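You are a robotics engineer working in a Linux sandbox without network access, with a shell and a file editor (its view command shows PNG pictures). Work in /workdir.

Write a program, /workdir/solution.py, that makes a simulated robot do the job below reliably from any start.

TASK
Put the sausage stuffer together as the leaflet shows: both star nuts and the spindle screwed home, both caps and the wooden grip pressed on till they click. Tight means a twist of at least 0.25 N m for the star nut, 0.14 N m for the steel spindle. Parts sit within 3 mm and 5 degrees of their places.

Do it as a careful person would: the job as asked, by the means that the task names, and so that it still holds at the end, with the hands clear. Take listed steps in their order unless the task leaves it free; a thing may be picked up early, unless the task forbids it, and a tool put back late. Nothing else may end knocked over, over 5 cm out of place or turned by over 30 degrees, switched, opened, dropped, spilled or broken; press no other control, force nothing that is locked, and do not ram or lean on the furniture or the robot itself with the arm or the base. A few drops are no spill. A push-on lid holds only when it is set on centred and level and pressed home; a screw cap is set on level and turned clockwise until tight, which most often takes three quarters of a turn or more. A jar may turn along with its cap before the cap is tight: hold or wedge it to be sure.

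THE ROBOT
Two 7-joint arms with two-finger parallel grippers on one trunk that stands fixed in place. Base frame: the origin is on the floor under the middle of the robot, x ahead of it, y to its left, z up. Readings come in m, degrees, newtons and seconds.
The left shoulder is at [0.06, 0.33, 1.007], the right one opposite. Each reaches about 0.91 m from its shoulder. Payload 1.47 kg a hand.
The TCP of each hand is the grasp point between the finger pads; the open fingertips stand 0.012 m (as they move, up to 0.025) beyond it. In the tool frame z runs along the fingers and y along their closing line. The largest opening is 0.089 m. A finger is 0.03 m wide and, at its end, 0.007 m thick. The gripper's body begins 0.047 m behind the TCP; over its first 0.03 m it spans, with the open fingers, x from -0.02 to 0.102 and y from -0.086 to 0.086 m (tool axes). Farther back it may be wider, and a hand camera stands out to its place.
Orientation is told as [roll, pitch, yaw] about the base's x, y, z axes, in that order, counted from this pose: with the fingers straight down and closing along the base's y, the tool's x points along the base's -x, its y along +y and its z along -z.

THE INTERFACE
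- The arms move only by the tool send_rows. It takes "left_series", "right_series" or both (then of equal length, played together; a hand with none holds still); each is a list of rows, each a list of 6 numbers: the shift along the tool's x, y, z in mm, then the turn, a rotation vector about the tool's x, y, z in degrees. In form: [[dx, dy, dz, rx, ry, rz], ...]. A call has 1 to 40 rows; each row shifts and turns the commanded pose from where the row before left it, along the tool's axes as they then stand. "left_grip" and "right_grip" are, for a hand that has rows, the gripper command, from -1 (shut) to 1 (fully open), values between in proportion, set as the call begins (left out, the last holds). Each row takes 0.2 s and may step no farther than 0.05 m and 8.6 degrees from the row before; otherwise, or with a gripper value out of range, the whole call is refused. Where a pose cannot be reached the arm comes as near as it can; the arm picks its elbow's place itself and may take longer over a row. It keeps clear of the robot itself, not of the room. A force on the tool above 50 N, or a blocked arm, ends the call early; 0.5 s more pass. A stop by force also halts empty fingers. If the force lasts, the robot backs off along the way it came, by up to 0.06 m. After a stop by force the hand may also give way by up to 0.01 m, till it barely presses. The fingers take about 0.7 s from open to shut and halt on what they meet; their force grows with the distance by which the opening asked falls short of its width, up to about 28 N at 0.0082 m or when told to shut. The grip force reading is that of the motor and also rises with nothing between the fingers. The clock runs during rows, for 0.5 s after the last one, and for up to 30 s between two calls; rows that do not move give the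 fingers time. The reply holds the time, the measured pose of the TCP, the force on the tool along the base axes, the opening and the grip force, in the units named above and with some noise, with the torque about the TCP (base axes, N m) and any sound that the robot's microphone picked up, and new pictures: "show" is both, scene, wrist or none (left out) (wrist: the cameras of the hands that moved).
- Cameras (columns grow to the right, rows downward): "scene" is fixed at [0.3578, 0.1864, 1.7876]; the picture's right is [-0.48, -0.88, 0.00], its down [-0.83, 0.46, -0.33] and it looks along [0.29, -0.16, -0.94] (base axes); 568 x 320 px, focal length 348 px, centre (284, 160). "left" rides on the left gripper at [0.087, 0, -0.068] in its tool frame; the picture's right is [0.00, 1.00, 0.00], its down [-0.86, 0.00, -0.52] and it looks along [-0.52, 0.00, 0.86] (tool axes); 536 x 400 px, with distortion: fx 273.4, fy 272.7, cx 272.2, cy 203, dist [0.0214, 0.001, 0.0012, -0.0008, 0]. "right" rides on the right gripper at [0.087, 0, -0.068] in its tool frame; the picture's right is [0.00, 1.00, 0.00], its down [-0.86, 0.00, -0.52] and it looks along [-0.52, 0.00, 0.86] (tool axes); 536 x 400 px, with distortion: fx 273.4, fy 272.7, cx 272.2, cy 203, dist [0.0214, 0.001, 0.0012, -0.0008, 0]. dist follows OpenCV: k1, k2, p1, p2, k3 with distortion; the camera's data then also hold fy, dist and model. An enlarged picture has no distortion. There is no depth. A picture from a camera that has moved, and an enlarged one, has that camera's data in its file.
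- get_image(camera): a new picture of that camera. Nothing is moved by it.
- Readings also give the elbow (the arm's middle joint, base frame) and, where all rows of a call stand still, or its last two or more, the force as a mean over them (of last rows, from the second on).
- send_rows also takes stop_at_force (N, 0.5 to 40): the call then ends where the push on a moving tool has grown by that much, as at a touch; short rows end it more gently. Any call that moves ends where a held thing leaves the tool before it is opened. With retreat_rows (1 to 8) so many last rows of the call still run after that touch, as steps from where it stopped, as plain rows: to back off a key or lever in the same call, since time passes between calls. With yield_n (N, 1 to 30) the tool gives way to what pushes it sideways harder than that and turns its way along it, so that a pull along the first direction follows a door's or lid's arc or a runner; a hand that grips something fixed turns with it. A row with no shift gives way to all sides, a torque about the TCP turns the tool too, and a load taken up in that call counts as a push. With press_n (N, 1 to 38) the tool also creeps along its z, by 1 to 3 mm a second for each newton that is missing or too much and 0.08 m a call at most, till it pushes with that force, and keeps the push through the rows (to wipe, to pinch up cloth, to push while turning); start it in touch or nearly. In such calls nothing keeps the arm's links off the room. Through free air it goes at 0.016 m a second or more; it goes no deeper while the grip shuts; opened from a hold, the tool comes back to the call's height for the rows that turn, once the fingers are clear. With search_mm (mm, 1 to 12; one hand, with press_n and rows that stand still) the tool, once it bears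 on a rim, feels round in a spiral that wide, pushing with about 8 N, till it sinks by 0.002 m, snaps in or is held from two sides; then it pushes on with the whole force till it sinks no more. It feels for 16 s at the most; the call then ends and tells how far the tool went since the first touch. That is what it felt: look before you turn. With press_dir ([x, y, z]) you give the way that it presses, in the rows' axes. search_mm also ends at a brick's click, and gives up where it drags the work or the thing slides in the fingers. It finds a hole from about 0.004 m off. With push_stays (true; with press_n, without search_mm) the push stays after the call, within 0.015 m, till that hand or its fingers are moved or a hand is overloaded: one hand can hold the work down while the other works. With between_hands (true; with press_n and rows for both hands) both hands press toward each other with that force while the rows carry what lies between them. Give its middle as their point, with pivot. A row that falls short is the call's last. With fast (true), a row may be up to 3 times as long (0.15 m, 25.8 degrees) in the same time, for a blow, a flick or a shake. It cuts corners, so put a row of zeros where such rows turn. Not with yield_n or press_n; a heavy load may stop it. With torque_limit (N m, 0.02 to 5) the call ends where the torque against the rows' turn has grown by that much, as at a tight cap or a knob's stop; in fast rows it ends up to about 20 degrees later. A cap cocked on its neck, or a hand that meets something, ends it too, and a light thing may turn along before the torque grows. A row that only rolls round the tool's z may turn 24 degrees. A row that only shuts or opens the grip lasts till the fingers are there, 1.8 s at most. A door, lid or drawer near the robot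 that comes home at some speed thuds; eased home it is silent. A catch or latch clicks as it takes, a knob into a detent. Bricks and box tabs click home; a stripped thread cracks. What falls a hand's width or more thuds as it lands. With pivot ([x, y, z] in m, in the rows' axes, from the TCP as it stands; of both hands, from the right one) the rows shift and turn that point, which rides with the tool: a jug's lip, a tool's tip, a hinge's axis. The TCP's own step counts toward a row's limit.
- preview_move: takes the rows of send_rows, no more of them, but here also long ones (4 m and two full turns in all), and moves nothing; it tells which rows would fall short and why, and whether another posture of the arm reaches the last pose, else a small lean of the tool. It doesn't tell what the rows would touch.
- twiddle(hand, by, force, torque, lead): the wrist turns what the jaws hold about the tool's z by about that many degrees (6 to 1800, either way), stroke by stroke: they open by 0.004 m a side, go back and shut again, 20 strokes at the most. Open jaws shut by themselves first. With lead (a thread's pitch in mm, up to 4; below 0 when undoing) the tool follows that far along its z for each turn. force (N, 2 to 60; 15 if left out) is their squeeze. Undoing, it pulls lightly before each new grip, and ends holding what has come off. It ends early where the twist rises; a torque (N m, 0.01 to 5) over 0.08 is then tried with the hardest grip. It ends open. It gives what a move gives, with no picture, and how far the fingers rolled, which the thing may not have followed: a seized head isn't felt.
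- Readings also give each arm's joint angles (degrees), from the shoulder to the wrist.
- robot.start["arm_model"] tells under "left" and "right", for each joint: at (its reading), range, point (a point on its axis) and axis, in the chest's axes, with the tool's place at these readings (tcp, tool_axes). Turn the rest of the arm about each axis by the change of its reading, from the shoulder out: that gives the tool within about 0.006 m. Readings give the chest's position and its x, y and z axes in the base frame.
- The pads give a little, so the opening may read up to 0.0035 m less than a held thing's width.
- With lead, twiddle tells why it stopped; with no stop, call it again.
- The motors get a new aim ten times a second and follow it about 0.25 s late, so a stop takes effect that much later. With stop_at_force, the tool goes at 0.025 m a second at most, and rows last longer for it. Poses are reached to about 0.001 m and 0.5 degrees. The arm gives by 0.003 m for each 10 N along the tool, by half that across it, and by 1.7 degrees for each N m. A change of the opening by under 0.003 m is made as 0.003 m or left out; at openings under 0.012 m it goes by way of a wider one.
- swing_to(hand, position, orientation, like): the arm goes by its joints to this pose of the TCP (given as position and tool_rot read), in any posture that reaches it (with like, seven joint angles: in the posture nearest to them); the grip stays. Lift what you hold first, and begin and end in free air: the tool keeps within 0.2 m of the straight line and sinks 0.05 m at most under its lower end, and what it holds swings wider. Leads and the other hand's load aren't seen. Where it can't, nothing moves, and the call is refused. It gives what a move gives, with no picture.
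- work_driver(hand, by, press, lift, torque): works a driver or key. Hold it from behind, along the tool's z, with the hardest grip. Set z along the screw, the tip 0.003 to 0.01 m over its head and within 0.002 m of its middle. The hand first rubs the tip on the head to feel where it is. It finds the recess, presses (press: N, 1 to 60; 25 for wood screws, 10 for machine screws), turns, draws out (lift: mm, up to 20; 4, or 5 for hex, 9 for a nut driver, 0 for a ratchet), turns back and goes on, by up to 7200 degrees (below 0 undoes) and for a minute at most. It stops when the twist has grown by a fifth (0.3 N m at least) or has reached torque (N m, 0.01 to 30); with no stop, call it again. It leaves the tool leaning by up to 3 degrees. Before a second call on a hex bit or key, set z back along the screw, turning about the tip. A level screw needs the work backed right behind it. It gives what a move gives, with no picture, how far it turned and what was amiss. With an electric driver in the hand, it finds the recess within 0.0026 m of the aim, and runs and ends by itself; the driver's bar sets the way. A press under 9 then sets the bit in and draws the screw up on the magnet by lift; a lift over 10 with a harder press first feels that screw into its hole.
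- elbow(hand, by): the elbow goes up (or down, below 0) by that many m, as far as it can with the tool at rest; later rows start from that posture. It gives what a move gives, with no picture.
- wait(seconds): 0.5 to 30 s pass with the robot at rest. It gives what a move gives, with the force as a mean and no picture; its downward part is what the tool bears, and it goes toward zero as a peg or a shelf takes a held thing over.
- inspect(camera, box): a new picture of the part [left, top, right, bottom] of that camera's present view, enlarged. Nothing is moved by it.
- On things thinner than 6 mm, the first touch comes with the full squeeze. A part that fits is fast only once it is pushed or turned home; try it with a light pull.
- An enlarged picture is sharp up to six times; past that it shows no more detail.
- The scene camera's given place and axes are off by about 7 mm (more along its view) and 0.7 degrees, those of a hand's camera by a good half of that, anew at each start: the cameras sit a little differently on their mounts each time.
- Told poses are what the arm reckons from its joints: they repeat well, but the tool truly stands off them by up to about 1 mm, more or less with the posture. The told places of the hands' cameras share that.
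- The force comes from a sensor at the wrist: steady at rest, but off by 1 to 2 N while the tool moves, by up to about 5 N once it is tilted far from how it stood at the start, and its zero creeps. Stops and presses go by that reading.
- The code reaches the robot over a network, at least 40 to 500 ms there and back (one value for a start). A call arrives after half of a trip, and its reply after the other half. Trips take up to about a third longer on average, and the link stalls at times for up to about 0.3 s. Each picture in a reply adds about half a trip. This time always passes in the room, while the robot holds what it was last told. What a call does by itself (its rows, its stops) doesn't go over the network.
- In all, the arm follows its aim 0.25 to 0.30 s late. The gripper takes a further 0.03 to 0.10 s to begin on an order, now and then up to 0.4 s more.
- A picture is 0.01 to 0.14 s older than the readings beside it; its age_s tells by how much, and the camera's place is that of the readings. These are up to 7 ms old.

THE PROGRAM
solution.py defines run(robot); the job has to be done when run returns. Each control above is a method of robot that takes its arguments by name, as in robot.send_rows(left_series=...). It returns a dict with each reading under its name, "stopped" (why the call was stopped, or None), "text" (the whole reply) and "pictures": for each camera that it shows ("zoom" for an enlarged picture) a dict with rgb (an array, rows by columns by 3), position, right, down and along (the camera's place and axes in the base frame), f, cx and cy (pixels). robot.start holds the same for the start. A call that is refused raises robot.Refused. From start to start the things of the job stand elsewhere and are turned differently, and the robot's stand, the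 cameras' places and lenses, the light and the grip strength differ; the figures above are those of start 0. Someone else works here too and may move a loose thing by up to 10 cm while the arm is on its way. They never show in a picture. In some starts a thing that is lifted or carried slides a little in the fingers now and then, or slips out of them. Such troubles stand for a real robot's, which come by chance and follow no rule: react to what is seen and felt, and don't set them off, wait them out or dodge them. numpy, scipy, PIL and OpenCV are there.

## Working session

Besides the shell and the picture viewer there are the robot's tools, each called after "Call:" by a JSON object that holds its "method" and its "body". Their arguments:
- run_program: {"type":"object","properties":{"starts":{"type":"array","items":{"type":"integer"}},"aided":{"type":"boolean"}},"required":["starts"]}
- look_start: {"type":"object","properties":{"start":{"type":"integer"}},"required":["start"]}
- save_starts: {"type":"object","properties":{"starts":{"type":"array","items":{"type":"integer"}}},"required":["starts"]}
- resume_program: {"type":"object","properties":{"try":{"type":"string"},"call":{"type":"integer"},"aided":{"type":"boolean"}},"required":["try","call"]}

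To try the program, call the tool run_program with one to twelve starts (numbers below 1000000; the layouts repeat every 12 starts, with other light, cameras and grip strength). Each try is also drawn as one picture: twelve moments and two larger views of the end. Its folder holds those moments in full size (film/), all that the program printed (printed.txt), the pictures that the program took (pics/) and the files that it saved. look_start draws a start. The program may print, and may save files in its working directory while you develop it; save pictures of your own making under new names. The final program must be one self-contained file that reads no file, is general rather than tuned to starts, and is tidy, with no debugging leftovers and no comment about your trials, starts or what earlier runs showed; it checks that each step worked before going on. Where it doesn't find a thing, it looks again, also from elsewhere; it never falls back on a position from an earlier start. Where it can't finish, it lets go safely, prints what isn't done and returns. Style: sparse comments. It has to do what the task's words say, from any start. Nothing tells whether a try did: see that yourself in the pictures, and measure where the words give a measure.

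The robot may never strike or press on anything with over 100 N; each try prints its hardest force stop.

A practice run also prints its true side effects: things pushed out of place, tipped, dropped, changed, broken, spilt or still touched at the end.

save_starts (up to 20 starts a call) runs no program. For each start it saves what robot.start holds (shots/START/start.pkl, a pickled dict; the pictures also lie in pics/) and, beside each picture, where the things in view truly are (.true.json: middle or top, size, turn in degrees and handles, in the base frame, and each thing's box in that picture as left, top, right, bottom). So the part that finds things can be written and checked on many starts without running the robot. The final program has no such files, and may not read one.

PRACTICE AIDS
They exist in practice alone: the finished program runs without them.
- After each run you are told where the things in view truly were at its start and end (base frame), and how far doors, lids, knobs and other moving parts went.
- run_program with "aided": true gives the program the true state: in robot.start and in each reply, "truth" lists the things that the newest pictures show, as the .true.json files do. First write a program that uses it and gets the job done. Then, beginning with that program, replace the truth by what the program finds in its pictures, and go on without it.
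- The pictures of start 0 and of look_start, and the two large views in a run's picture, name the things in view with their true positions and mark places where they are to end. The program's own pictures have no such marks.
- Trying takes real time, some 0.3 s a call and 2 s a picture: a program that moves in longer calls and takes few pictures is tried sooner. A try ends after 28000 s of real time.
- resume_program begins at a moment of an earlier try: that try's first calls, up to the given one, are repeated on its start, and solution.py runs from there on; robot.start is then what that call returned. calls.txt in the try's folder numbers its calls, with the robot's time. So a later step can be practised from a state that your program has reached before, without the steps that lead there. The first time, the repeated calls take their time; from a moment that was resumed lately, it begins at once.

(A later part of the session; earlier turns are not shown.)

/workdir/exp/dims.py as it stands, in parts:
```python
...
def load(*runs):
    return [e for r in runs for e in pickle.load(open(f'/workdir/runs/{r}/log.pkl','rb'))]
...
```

```bash
cd /workdir && cat exp/vis0.py exp/dims.py && cat mont.py sh.py
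```

```text
class View:
    def __init__(self, picture, camera, screens=()):
        self.rgb, self.f = picture["rgb"], picture["f"]
        self.centre = np.array([picture["cx"], picture["cy"]]) - 0.5
        self.camera, self.screens = camera, list(screens)
        self.size = np.array(self.rgb.shape[1::-1])
        soft = np.log(cv2.GaussianBlur(self.rgb.astype(np.float32), (0, 0), 1.0) + 40)
        self.slopes = [cv2.Sobel(soft, -1, dx, 1 - dx, scale=1 / 8) for dx in (1, 0)]
        soft = cv2.GaussianBlur(self.rgb.astype(np.float32), (0, 0), 1.0)
        light = cv2.GaussianBlur(soft, (0, 0), 8).mean(2, keepdims=True) + 30
        self.slopes = [cv2.Sobel(soft, -1, dx, 1 - dx, scale=1 / 8) / light for dx in (1, 0)]

    @property
    def eye(self):
        return self.camera[:3, 3]

    def pixels(self, points):
        p = (points - self.eye) @ self.camera[:3, :3]
        return self.centre + self.f * p[..., :2] / np.maximum(p[..., 2:], 1e-3)

    def rays(self, pixels):
        p = (np.asarray(pixels, float) - self.centre) / self.f
        return np.concatenate([p, np.ones(p.shape[:-1] + (1,))], -1) @ self.camera[:3, :3].T

    def shows(self, points, screens=(), margin=3):
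        uv = self.pixels(points)
        seen = ((uv > margin) & (uv < self.size - 1 - margin)).all(1)
        for shape, T in self.screens + list(screens):
            back = inv(T)
            seen[seen] = ~shape.hides(apply(back, points[seen]), apply(back, self.eye))
        return seen

    def edges(self, shape, T, screens=()):
        which = shape.outline(apply(inv(T), self.eye))
        rows = shape.edges[which]
        lifted = apply(T, rows[:, 0] + 0.3 * MM * unit(rows[:, 2] + rows[:, 3]))
        across = norm(np.cross(unit(lifted - self.eye), rows[:, 1] @ T[:3, :3].T)) > 0.25
        return which[across & self.shows(lifted, [(shape, T), *screens])]

    def trace(self, points, tangents, reach):
        """For each model edge point: its side direction, the picture edge's offset along it, and that edge's weight."""
        side = unit(np.cross(points - self.eye, tangents))
        uv = self.pixels(points)
        along = unit(self.pixels(points + 1e-4 * tangents) - uv)
        normal = along[:, ::-1] * [1, -1]
        scale = np.sum((self.pixels(points + 1e-4 * side) - uv) * normal, 1) / 1e-4
        span = int(np.ceil(max(reach * np.median(np.abs(scale)), 2))) + 1
        steps = np.arange(-span, span + 1)
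        grid = uv[:, None] + normal[:, None] * steps[:, None]
        gx, gy = (sum(cv2.remap(slope, (grid + k * along[:, None]).astype(np.float32), None, cv2.INTER_LINEAR)
                      for k in (-2, 0, 2)) / 3 for slope in self.slopes)
        strength, skew = (norm(gx * d[:, :1, None] + gy * d[:, 1:, None]) for d in (normal, along))
        left, mid, right = strength[:, :-2], strength[:, 1:-1], strength[:, 2:]
        clear = np.maximum(mid - 2 * skew[:, 1:-1] - 0.006, 0)
        weight = clear / (clear + 0.03) * ((mid > left) & (mid >= right))
        best = np.arange(len(uv)), np.argmax(weight * np.exp(-1.5 * (steps[1:-1] / span) ** 2), 1)
        peak = 0.5 * (left[best] - right[best]) / np.minimum(left[best] - 2 * mid[best] + right[best], -1e-9)
        return side, (steps[1:-1][best[1]] + np.clip(peak, -1, 1)) / scale, weight[best]
import pickle,re,sys,json,os
for f in ('src/a_math.py','src/b_solids.py','exp/vis0.py'): exec(open('/workdir/'+f).read())
sys.path.insert(0,'/workdir')
from mont import mont
np.set_printoptions(precision=2,suppress=True,linewidth=170)
class D(dict):
    __getattr__=dict.__getitem__
def campose(p): return pose(Rotation.from_matrix(np.c_[p['right'],p['down'],p['along']]).as_matrix(),p['position'])
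def star(r0,r1,n=48): return [(level(a)[:2]*(r0+r1*np.cos(np.radians(6*a)))) for a in np.arange(n)*360/n]
M={}
M['base']=(lambda d:[block((-d.l,d.l),(-d.w,d.w),(0,d.h),'green'),
  Lathe([(d.ri,d.h),(d.ro,d.h),(d.ro,d.rh),(d.rc,d.rh),(d.ri,d.rch)],'green')]+[pin(s*d.rx,0,d.rr,d.h,d.top,d.rt,d.rtp) for s in (-1,1)]+[pin(s*d.px,-d.py,d.pr,d.h,d.ph,d.pt,d.ptp) for s in (-1,1)],
  dict(l=110,w=68,h=12,ri=44,ro=50,rh=18,rc=46,rch=16,rx=80,rr=4.5,top=169,rt=3.3,rtp=2.5,px=26,py=53,pr=4,ph=36,pt=2,ptp=4))
M['can']=(lambda d:[Lathe([(0,0),(d.ro-1,0),(d.ro,1),(d.ro,d.h),(d.rc,d.h),(d.rc-1,d.h-3),(d.rc-1,d.m),(0,d.m)],'steel'),
  block((-d.ow,d.ow),(-d.oy,-d.oy0),(d.oz0,d.oz1),'steel'),block((-d.hw,d.hw),(d.hy0,d.hy1),(d.hz0,d.hz1),'black'),
  block((-d.aw,d.aw),(42,d.hy0),(d.a0,d.a1),'steel'),block((-d.aw,d.aw),(42,d.hy0),(d.b0,d.b1),'steel'),block((-d.ow,d.ow),(-d.ly1,-d.oy),(d.oz0,d.fz),'steel')]+
  [block((s*d.sx,s*d.ow),(-d.ly0,-d.oy),(d.oz0,d.oz1),'steel') for s in (-1,1)]+[block((s*d.lx,s*d.ow),(-d.ly1,-d.lyc),(d.oz0,d.oz1),'steel') for s in (-1,1)],
  dict(ro=43,h=100,rc=41,m=58,ow=21,oy=50,oy0=41,oz0=9,oz1=47,hw=7,hy0=60,hy1=78,hz0=38,hz1=100,aw=5,a0=90,a1=96,b0=42,b1=48,ly1=57.5,ly0=54.5,lyc=56.5,fz=12,sx=19.5,lx=12.5))
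def octa(h,c): return [(h,-c),(h,c),(c,h),(-c,h),(-h,c),(-h,-c),(-c,-h),(c,-h)]
M['noz']=(lambda d:[Prism(octa(d.h,d.c),0,d.t,'white'),Lathe([(0,d.t),(d.r0,d.t),(d.r1,d.l),(0,d.l)],'white')],dict(h=17,c=14,t=3,r0=11,r1=8,l=87))
M['pis']=(lambda d:[Lathe([(0,0),(d.r-2,0),(d.r,2),(d.r,d.h0),(d.rt,d.h),(d.b,d.h),(d.b,d.top),(d.bc,d.top),(d.bi,d.top-2),(d.bi,d.h+4),(0,d.h+4)],'white'),pin(d.px,0,d.pr,d.h,d.ph,d.pt,2)],
  dict(r=39.3,h0=14,rt=37.5,h=16,b=13,top=36,bc=9,bi=7.5,px=26,pr=3,ph=26,pt=2))
M['wheel']=(lambda d:[Lathe([(d.ri,d.z0+2),(d.rit,d.z0),(d.rot,d.z0),(d.ro,d.z0+2),(d.ro,d.zc),(d.rot,d.z1),(d.rit,d.z1),(d.ri,d.zc)],'black'),pin(d.px,0,d.pr,d.z1,d.ph,d.pt,2)]+
  [x for s in (-1,1) for x in (block((-d.hub,d.hub),(s*d.sq,s*d.hub),(0,d.hz),'black'),block((s*d.sq,s*d.hub),(-d.sq,d.sq),(0,d.hz),'black'),block((s*d.hub,s*d.ri),(-d.sw,d.sw),(d.s0,d.s1),'black'),block((-d.sw,d.sw),(s*d.hub,s*d.ri),(d.s0,d.s1),'black'))],
  dict(ri=34,ro=45,rit=36,rot=43,z0=2,z1=12,zc=10,px=39.5,pr=3,ph=26,pt=2,hub=13,sq=5.5,hz=12,sw=4,s0=4,s1=10))
M['bar']=(lambda d:[block((-d.l,d.l),(-d.w,d.w),(0,d.h),'green'),Lathe([(d.bi,d.h),(d.bo,d.h),(d.bo,d.top),(d.bc,d.top),(d.bi,d.bch)],'brass')]+[Lathe([(0,d.h),(d.hr,d.h),(d.hr,d.h+.05),(0,d.h+.05)],'black',at=(s*d.hx,0,0)) for s in (-1,1)],
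  dict(l=97,w=15,h=14,bi=6.5,bo=13,top=32,bc=8,bch=30.5,hr=5,hx=80))
M['nut']=(lambda d:[Prism(star(d.r0,d.r1),d.z0,d.h,'black'),Lathe([(0,0),(d.b,0),(d.b,d.z0),(0,d.z0)],'black'),Lathe([(0,d.h),(d.hr,d.h),(d.hr,d.h+.05),(0,d.h+.05)],'black')],dict(r0=18,r1=2,z0=7,h=20,b=10,hr=4.4))
M['vent']=(lambda d:[pin(0,0,d.r,0,d.h,d.t,d.tp,'yellow')],dict(r=7,h=26,t=5.5,tp=2))
M['red']=(lambda d:[Lathe([(0,0),(d.r,0),(d.r,d.h),(d.r*.55,d.h1),(0,d.top)],'red')],dict(r=11,h=15,h1=17.2,top=18))
M['grip']=(lambda d:[Lathe([(0,0),(d.r0,0),(d.r1,d.z1),(d.r2,d.z2),(d.r3,d.z3),(d.r4,d.h),(0,d.h)],'wood')],dict(r0=8,r1=8,z1=12,r2=10.5,z2=26,r3=9.5,z3=37,r4=5,h=40))
M['tube']=(lambda d:[Lathe([(d.ri,0),(d.r,0),(d.r,d.h),(d.rc,d.h),(d.ri,d.hc)],'steel')],dict(r=9,ri=5,rc=6.5,h=130,hc=128.5))
M['sock']=(lambda d:[Lathe([(d.ri,0),(d.r,0),(d.r,d.h),(d.rc,d.h),(d.ri,d.hc)],'blue')],dict(r=11,ri=7,rc=8,h=30,hc=29))
M['spindle']=(lambda d:[Lathe([(0,0),(d.t,0),(d.r,2),(d.r,d.c0),(d.cr,d.c0),(d.cr,d.c1),(0,d.c1)],'steel'),block((-d.sq,d.sq),(-d.sq,d.sq),(d.c1,d.s1),'steel'),pin(0,0,d.pr,d.s1,d.top,d.pt,2)],dict(t=4,r=5.7,c0=74,cr=16,c1=88,sq=5,s1=100,pr=3,top=110,pt=2))
def P(x,y,z,yaw): return shift([x,y,z])@turn(Z,yaw)
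T0=dict(base=P(.659,.084,.72,164),can=P(.687,.405,.728,-90),noz=P(.72,.51,.745,-90)@turn(X,90)@shift([0,0,-.0435]),pis=P(.555,.307,.728,51),wheel=P(.565,.498,.728,92),bar=P(.655,-.145,.728,-90),
  nut=P(.58,-.133,.728,-90),vent=P(.655,-.28,.728,0),red=P(.58,-.198,.728,0),grip=P(.552,-.242,.728,0),tube=P(.73,-.175,.728,0),sock=P(.71,-.30,.728,0),
  spindle=P(.555,-.32,.738,148)@turn(Y,76)@turn(Z,0)@shift([0,0,-.055]))
def fit(name,views,T,d=None,free=True,reaches=(3,3,2,1.5,1,1,.7,.7,.5,.5),vs=.4,vr=1e-4,fixed=(),step=1.0,show=None,hold=None):
    """pose + dims + a small rigid offset per view"""
    build,d0=M[name];d=D({k:v+1.37e-3*(i+1)**.5 for i,(k,v) in enumerate((d or d0).items())});keys=[k for k in d if k not in fixed] if free else []
    nv=len(views);off=np.zeros((nv,6))
    for it,reach in enumerate(reaches):
        S=Shape(build(d),step);dS=[]
        for k in keys:
            e=D(d);e[k]+=1e-5;S2=Shape(build(e),step);dS.append((S2.edges[:,0]-S.edges[:,0])/1e-8 if len(S2.edges)==len(S.edges) else 0*S.edges[:,0])
        n=6+6*nv+len(keys);H=np.zeros((n,n));g=np.zeros(n);c=apply(T,S.middle);ims=[];rs=[]
        for i,v in enumerate(views):
            Ti=nudged(T,off[i],c);w=v.edges(S,Ti)
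            if len(w)<5: continue
            p=apply(Ti,S.edges[w,0]);side,r,wt=v.trace(p,S.edges[w,1]@Ti[:3,:3].T,reach*MM)
            wt=wt/(1+(r/(reach*MM/3))**2)**2
            J=np.zeros((len(p),n));J[:,:6]=np.c_[side,np.cross(p-c,side)];J[:,6+6*i:12+6*i]=J[:,:6]
            if it>1:
                for j,x in enumerate(dS): J[:,6+6*nv+j]=((x[w]@Ti[:3,:3].T)*side).sum(1)
            H+=J.T@(J*wt[:,None])/(.5*MM)**2;g+=J.T@(wt*r)/(.5*MM)**2;rs.append(wt.mean())
            if show is not None and it==len(reaches)-1:
                im=v.rgb[:,:,::-1].copy()
                if name in('wheel','nut','finger'): im=(255*(im/255)**.55).astype(np.uint8)
                for (x,y),k in zip(v.pixels(p),wt): cv2.circle(im,(int(x*8),int(y*8)),8,(0,255,0) if k>.15 else (0,0,255),-1,cv2.LINE_AA,3)
                show.append(im)
        pr=np.r_[np.ones(3)/.02**2,np.ones(3)/.2**2,np.tile(np.r_[np.ones(3)/(vs*MM)**2,np.ones(3)/vr**2],nv),np.ones(len(keys))/(1*MM)**2]
        if hold is not None: pr[hold]=1e14
        g[6:6+6*nv]-=pr[6:6+6*nv]*off.ravel()
        x=np.linalg.solve(H+np.diag(pr),g);T=nudged(T,x[:6],c);off+=x[6:6+6*nv].reshape(-1,6)
        for j,k in enumerate(keys): d[k]+=x[6+6*nv+j]/MM
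    return T,d,off,np.array(rs),c
def load(*runs):
    return [e for r in runs for e in pickle.load(open(f'/workdir/runs/{r}/log.pkl','rb'))]
MOUNT=frame([-.5175,0,.8557],[-.8557,0,-.5175],mm(86.54,0,-67.7))
def tool(e):
    A=e['T'];B=campose(e['pic'])@inv(MOUNT);T=between(A,B,.5);T[:3,3]=A[:3,3];return T
def load4():
    log=load('006_start4','007_start4');x,C=pickle.load(open('/workdir/exp/cal4.pkl','rb'));k=-1
    for i,e in enumerate(log):
        if i==0 or e['arm']!=log[i-1]['arm'] or np.abs(log[i-1]['q']-e['q']).max()>1: k+=1
        e['C']=shift(-mm(.18,.7,-.06))@C[k];j=6*(e['arm']=='right')
        e['mount']=MOUNT@pose(Rotation.from_rotvec(x[j:j+3]/1e3).as_matrix(),x[j+3:j+6]/1e3)
    return log
def fmt(d): return ','.join(f'{k}={v:.2f}' for k,v in d.items())
M['base']=(lambda d:[block((-d.l,d.l),(-d.w,d.w),(d.f,d.h),'green'),
  Lathe([(d.ri,d.h2),(d.ro,d.h2),(d.ro,d.rh),(d.rc,d.rh),(d.ri,d.rch)],'green')]+[pin(s*d.rx,0,d.rr,d.h2,d.top,d.rt,d.rtp) for s in (-1,1)]+[pin(s*d.px,-d.py,d.pr,d.h2,d.ph,d.pt,d.ptp) for s in (-1,1)],
  dict(l=110,w=68,f=3,h=14.5,h2=15,ri=44.5,ro=50,rh=21,rc=46,rch=19,rx=80,rr=4.5,top=169,rt=3.3,rtp=2.5,px=26,py=53,pr=4,ph=41,pt=2,ptp=4))
import sys, cv2, numpy as np
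def mont(files,out,cols=3,scale=1.0,label=True):
    ims=[]
    for f in files:
        im=cv2.imread(f) if isinstance(f,str) else f
        if scale!=1: im=cv2.resize(im,None,fx=scale,fy=scale,interpolation=cv2.INTER_AREA if scale<1 else cv2.INTER_CUBIC)
        im=im.copy()
        if label and isinstance(f,str): cv2.putText(im,f.split('/')[-1][:-4],(3,14),0,0.45,(0,255,255),1)
        ims.append(im)
    h=max(i.shape[0] for i in ims); w=max(i.shape[1] for i in ims)
    cols=min(cols,len(ims))
    rows=(len(ims)+cols-1)//cols
    o=np.zeros((rows*h,cols*w,3),np.uint8)
    for k,i in enumerate(ims):
        r,c=divmod(k,cols); o[r*h:r*h+i.shape[0],c*w:c*w+i.shape[1]]=i
    cv2.imwrite(out,o)
if __name__=='__main__':
    mont(sys.argv[4:],sys.argv[1],int(sys.argv[2]),float(sys.argv[3]))
import sys,pickle,cv2,re,numpy as np
from mont import mont
log=pickle.load(open(sys.argv[1],'rb'))
ims=[]
for i,e in enumerate(log):
    if re.match(sys.argv[2],e['tag']):
        im=e['pic']['rgb'][:,:,::-1].copy();cv2.putText(im,f"{i} {e['tag']}",(3,14),0,.5,(0,255,255),1);ims.append(im)
mont(ims,'v/a.png',int(sys.argv[3]) if len(sys.argv)>3 else 3,float(sys.argv[4]) if len(sys.argv)>4 else 1)
```

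View /workdir/start0/pics/000_scene.png

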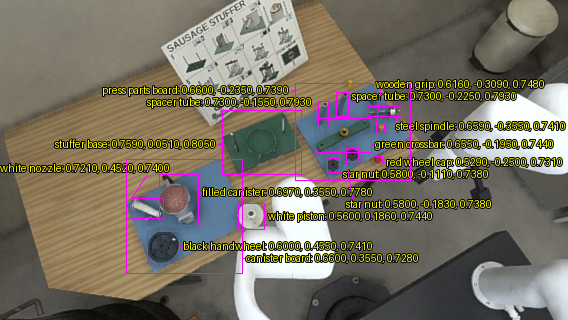

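```bash
cd /workdir && python3 sh.py runs/009_start4/log.pkl pan 2 0.9 && python3 -c "
import json
for t in json.load(open('shots/4/pics/000_scene.true.json')) if isinstance(json.load(open('shots/4/pics/000_scene.true.json')),list) else [json.load(open('shots/4/pics/000_scene.true.json'))]: print(t)
"; ls shots shots/4 shots/4/pics; python3 -c "
import pickle
d=pickle.load(open('/workdir/shots/4/start.pkl','rb'));print(d.keys());print(d['text'])"
```

```text
{'time_s': 0.0, 'things': [{'name': 'stuffer base', 'centre': [0.659, 0.084, 0.805], 'size': [0.22, 0.136, 0.169], 'yaw': 164.0, 'tilt': 0, 'foot_top_z': [0.72, 0.889], 'box': [256, 104, 313, 182]}, {'name': 'filled canister', 'centre': [0.697, 0.405, 0.778], 'size': [0.086, 0.136, 0.1], 'yaw': -90.0, 'tilt': 0, 'foot_top_z': [0.728, 0.828], 'box': [176, 160, 210, 207]}, {'name': 'white nozzle', 'centre': [0.72, 0.51, 0.745], 'size': [0.034, 0.087, 0.034], 'yaw': -90.0, 'tilt': 0, 'foot_top_z': [0.728, 0.762], 'box': [150, 182, 170, 209]}, {'name': 'white piston', 'centre': [0.555, 0.307, 0.746], 'size': [0.079, 0.079, 0.036], 'yaw': 51.0, 'tilt': 0, 'foot_top_z': [0.728, 0.764], 'box': [230, 194, 255, 219]}, {'name': 'green crossbar', 'centre': [0.655, -0.145, 0.744], 'size': [0.194, 0.03, 0.032], 'yaw': -90.0, 'tilt': 0, 'foot_top_z': [0.728, 0.76], 'box': [315, 94, 368, 131]}, {'name': 'spacer tube', 'centre': [0.73, -0.105, 0.793], 'size': [0.018, 0.018, 0.13], 'yaw': -90.0, 'tilt': 0, 'foot_top_z': [0.728, 0.858], 'box': [317, 82, 325, 104]}, {'name': 'spacer tube', 'centre': [0.73, -0.175, 0.793], 'size': [0.018, 0.018, 0.13], 'yaw': -90.0, 'tilt': 0, 'foot_top_z': [0.728, 0.858], 'box': [334, 72, 344, 94]}, {'name': 'black handwheel', 'centre': [0.565, 0.498, 0.741], 'size': [0.09, 0.09, 0.026], 'yaw': 92.0,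 'tilt': 0, 'foot_top_z': [0.728, 0.754], 'box': [174, 222, 203, 251]}, {'name': 'star nut', 'centre': [0.553, -0.069, 0.738], 'size': [0.04, 0.04, 0.02], 'yaw': 55.0, 'tilt': 0, 'foot_top_z': [0.728, 0.748], 'box': [334, 141, 347, 153]}, {'name': 'star nut', 'centre': [0.58, -0.133, 0.738], 'size': [0.04, 0.04, 0.02], 'yaw': -90.0, 'tilt': 0, 'foot_top_z': [0.728, 0.748], 'box': [346, 125, 357, 137]}, {'name': 'yellow vent cap', 'centre': [0.655, -0.28, 0.741], 'size': [0.014, 0.014, 0.026], 'yaw': 102.0, 'tilt': 0, 'foot_top_z': [0.728, 0.754]}, {'name': 'steel spindle', 'centre': [0.555, -0.32, 0.738], 'size': [0.032, 0.032, 0.11], 'yaw': 67.0, 'tilt': 76, 'foot_top_z': [0.706, 0.77], 'box': [395, 93, 405, 126]}, {'name': 'red wheel cap', 'centre': [0.58, -0.198, 0.737], 'size': [0.022, 0.022, 0.018], 'yaw': -90.0, 'tilt': 0, 'foot_top_z': [0.728, 0.746], 'box': [364, 118, 371, 126]}, {'name': 'wooden grip', 'centre': [0.552, -0.242, 0.748], 'size': [0.021, 0.021, 0.04], 'yaw': -39.0, 'tilt': 0, 'foot_top_z': [0.728, 0.768], 'box': [380, 116, 387, 125]}, {'name': 'press parts board', 'centre': [0.66, -0.185, 0.739], 'size': [0.31, 0.23, 0.038], 'yaw': -90.0, 'tilt': 0, 'foot_top_z': [0.72, 0.758], 'box': [295, 60, 406, 156]}, {'name': 'canister board', 'centre': [0.66, 0.405, 0.728], 'size': [0.31, 0.23, 0.016], 'yaw': -90.0, 'tilt': 0, 'foot_top_z': [0.72, 0.736], 'box': [142, 144, 259, 252]}]}
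shots:
0
1
10
1001
11
12
13
17
2
24
3
4
5
50003
6
7
8
9

shots/4:
pics
start.pkl

shots/4/pics:
000_left.json
000_left.png
000_left.true.json
000_right.json
000_right.png
000_right.true.json
000_scene.json
000_scene.png
000_scene.true.json
dict_keys(['stopped', 'text', 'clock', 'left_position', 'left_tool_rot', 'left_force', 'left_torque', 'left_gripper_width', 'left_grasp_force', 'left_joint angles', 'left_elbow', 'right_position', 'right_tool_rot', 'right_force', 'right_torque', 'right_gripper_width', 'right_grasp_force', 'right_joint angles', 'right_elbow', 'chest position', 'chest axes', 'pictures', 'arm_model'])
clock: 0.0
left_position: [0.4178, 0.1991, 1.0216]
left_tool_rot: [0.0, 0.0, 0.0]
left_force: [0.0, 0.0, 0.0]
left_torque: [0.0, 0.0, 0.0]
left_gripper_width: 0.0888
left_grasp_force: 0.1
left_joint angles: [38.3, -19.6, -15.8, 126.9, -5.5, 72.1, -155.0]
left_elbow: [0.0291, 0.3732, 1.3001]
right_position: [0.5949, -0.2955, 0.9756]
right_tool_rot: [0.1, 0.1, -0.1]
right_force: [0.0, 0.0, 0.0]
right_torque: [0.0, 0.0, 0.0]
right_gripper_width: 0.0888
right_grasp_force: 0.1
right_joint angles: [-58.6, 39.4, 82.1, 97.7, -39.7, 79.1, -149.7]
right_elbow: [0.204, -0.4659, 1.2288]
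chest position: [-0.0, -0.0002, 1.0071]
chest axes: [[1.0, 0.0, 0.0], [0.0, 1.0, 0.0], [0.0, 0.0, 1.0]]
```

View /workdir/v/a.png

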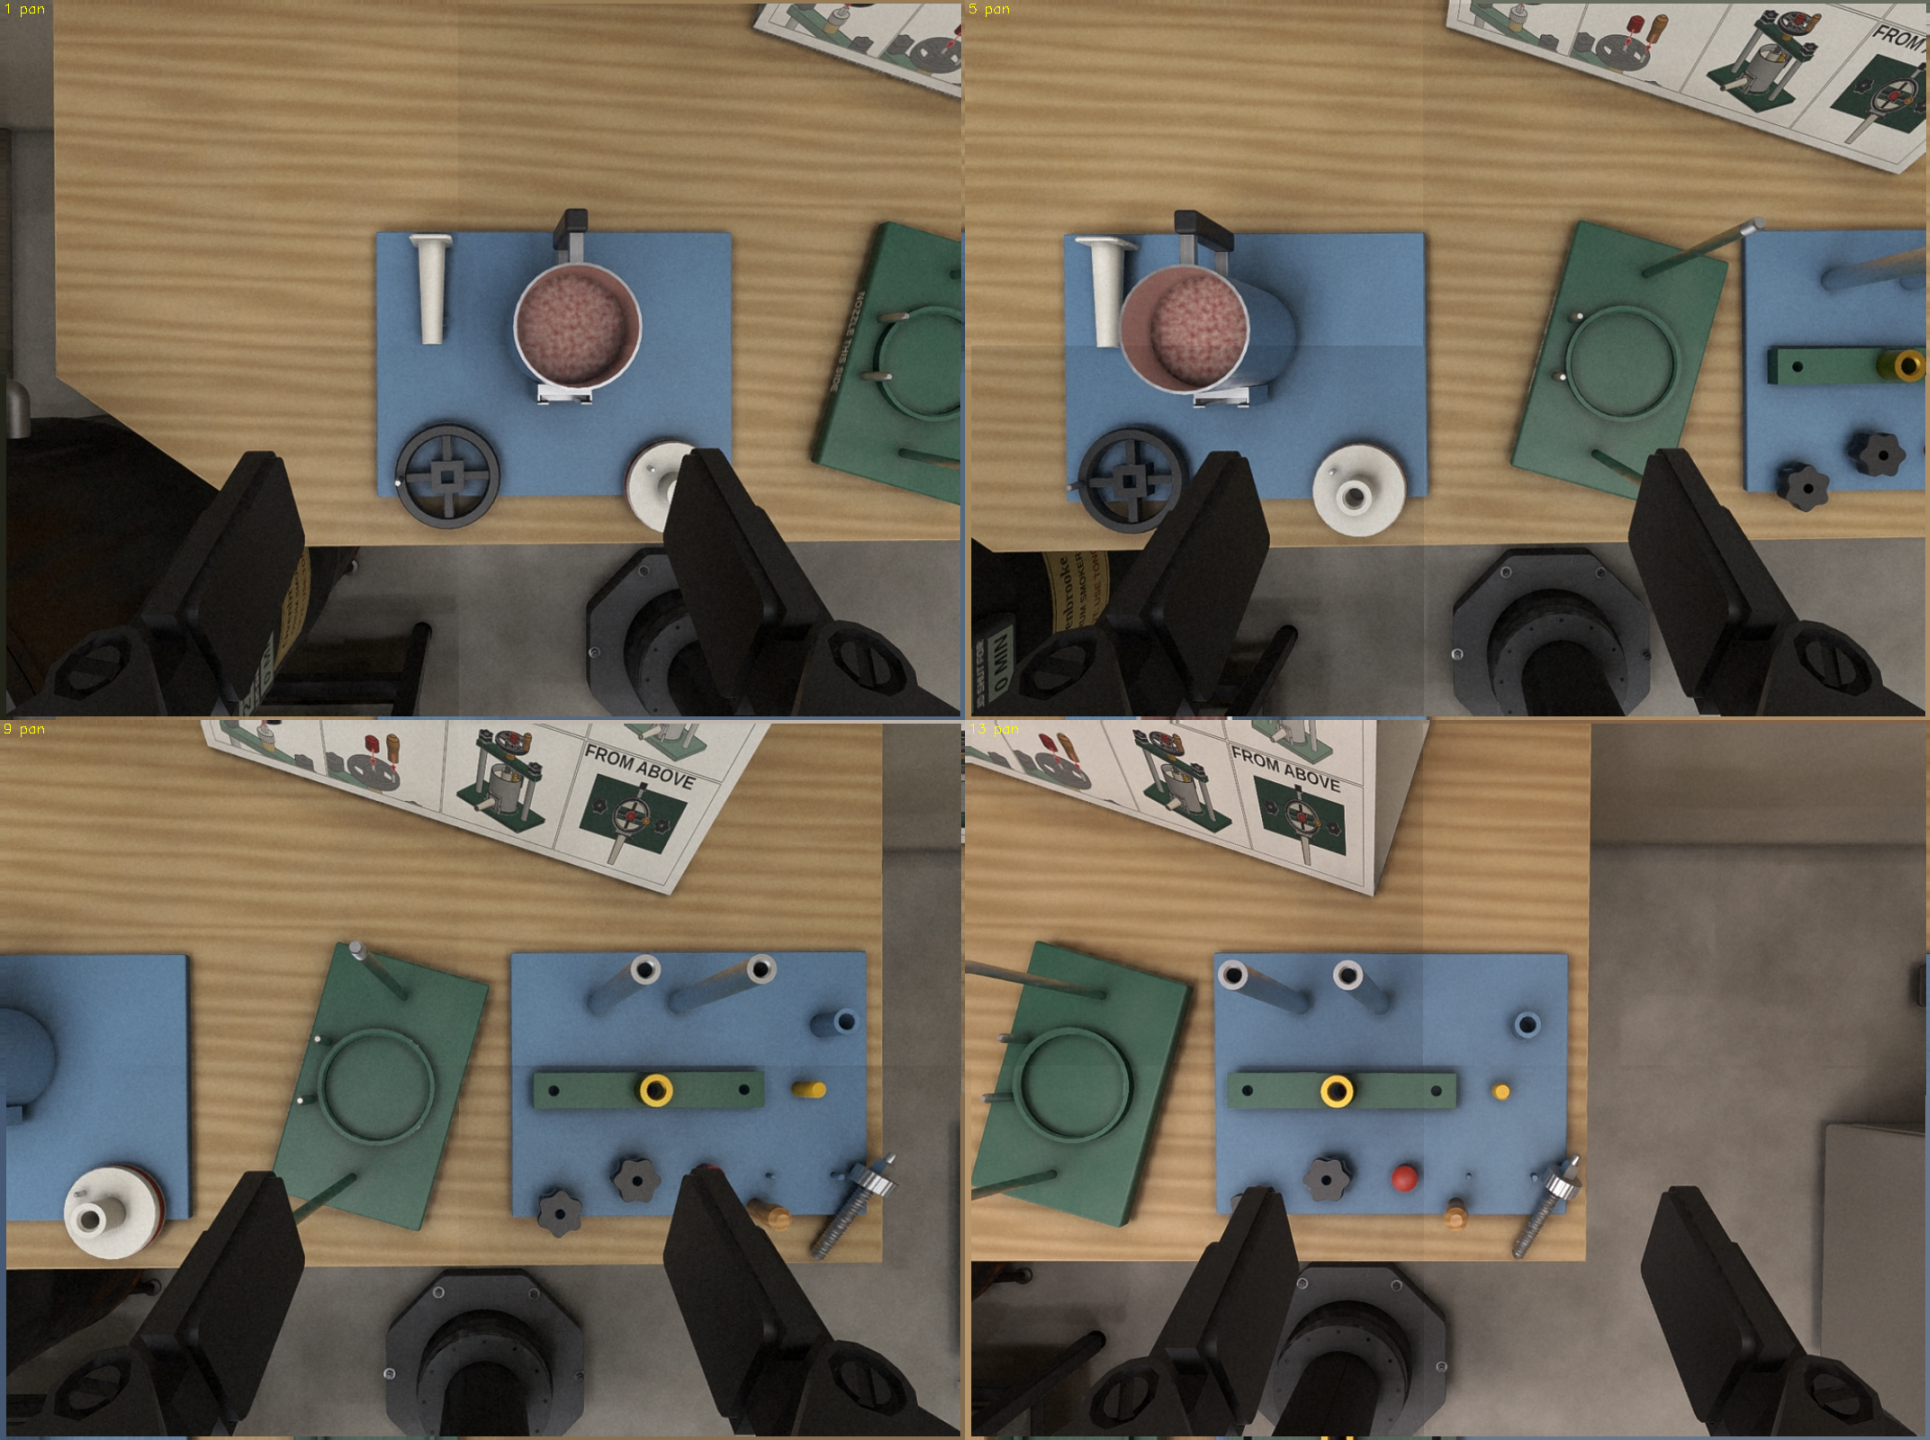

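```bash
cd /workdir && python3 -c "
import pickle,numpy as np
np.set_printoptions(precision=2,suppress=True)
for s in [0,1,2,3,4,5,6,7,8,9,10,11,12,13,17,24,1001,50003]:
    d=pickle.load(open(f'/workdir/shots/{s}/start.pkl','rb'));p=d['pictures']['scene'];print(s,np.array(p['position']),np.array(p['along']),round(p['f']),p['rgb'].shape,np.array(d['left_position']),np.array(d['right_position']))
"; python3 mont.py v/a.png 3 1 $(for s in 0 1 2 3 4 5 6 7 8 9 10 11; do echo shots/$s/pics/000_scene.png; done)
```

```text
0 [0.36 0.19 1.79] [ 0.29 -0.16 -0.94] 348 (320, 568, 3) [0.45 0.12 0.99] [ 0.4  -0.23  1.04]
1 [0.4  0.09 1.81] [ 0.17  0.01 -0.99] 403 (320, 568, 3) [0.44 0.16 1.06] [ 0.44 -0.15  1.04]
2 [0.46 0.17 1.83] [ 0.2  -0.04 -0.98] 433 (320, 568, 3) [0.42 0.2  1.02] [ 0.48 -0.23  1.01]
3 [0.41 0.04 2.09] [ 0.08  0.31 -0.95] 440 (320, 568, 3) [0.42 0.49 1.07] [0.46 0.07 1.01]
4 [0.27 0.32 2.12] [ 0.24 -0.15 -0.96] 440 (320, 568, 3) [0.42 0.2  1.02] [ 0.59 -0.3   0.98]
5 [ 0.49 -0.03  1.77] [ 0.09 -0.34 -0.94] 392 (320, 568, 3) [ 0.46 -0.08  1.02] [ 0.33 -0.46  1.04]
6 [0.41 0.55 2.09] [ 0.17 -0.31 -0.93] 419 (320, 568, 3) [0.43 0.16 1.06] [ 0.46 -0.22  1.  ]
7 [0.43 0.17 1.83] [ 0.18 -0.04 -0.98] 360 (320, 568, 3) [0.49 0.21 1.  ] [ 0.44 -0.13  0.99]
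8 [0.45 0.15 1.81] [ 0.13 -0.03 -0.99] 329 (320, 568, 3) [0.47 0.23 1.03] [ 0.43 -0.17  1.07]
9 [0.41 0.28 1.8 ] [ 0.24 -0.17 -0.96] 377 (320, 568, 3) [0.42 0.2  1.06] [ 0.53 -0.2   0.97]
10 [0.56 0.79 1.54] [ 0.1  -0.65 -0.75] 297 (320, 568, 3) [0.41 0.22 1.06] [ 0.58 -0.24  0.98]
11 [0.27 0.39 1.84] [ 0.19  0.09 -0.98] 436 (320, 568, 3) [0.07 0.73 0.98] [0.46 0.04 1.01]
12 [0.32 0.24 1.77] [ 0.32 -0.22 -0.92] 363 (320, 568, 3) [0.44 0.16 1.02] [ 0.5  -0.22  0.97]
13 [ 0.33 -0.07  1.77] [ 0.24  0.13 -0.96] 372 (320, 568, 3) [0.41 0.21 1.07] [ 0.59 -0.26  0.99]
17 [ 0.58 -0.04  1.77] [-0.   -0.32 -0.95] 340 (320, 568, 3) [ 0.46 -0.04  1.02] [ 0.39 -0.5   1.07]
24 [0.44 0.07 1.82] [ 0.2  -0.02 -0.98] 354 (320, 568, 3) [0.43 0.17 1.01] [ 0.56 -0.34  0.98]
1001 [ 0.39 -0.1   1.83] [ 0.22 -0.29 -0.93] 440 (320, 568, 3) [ 0.39 -0.03  1.05] [ 0.19 -0.71  1.07]
50003 [0.31 0.12 1.78] [ 0.16  0.3  -0.94] 330 (320, 568, 3) [0.07 0.73 0.99] [0.46 0.02 1.02]
```

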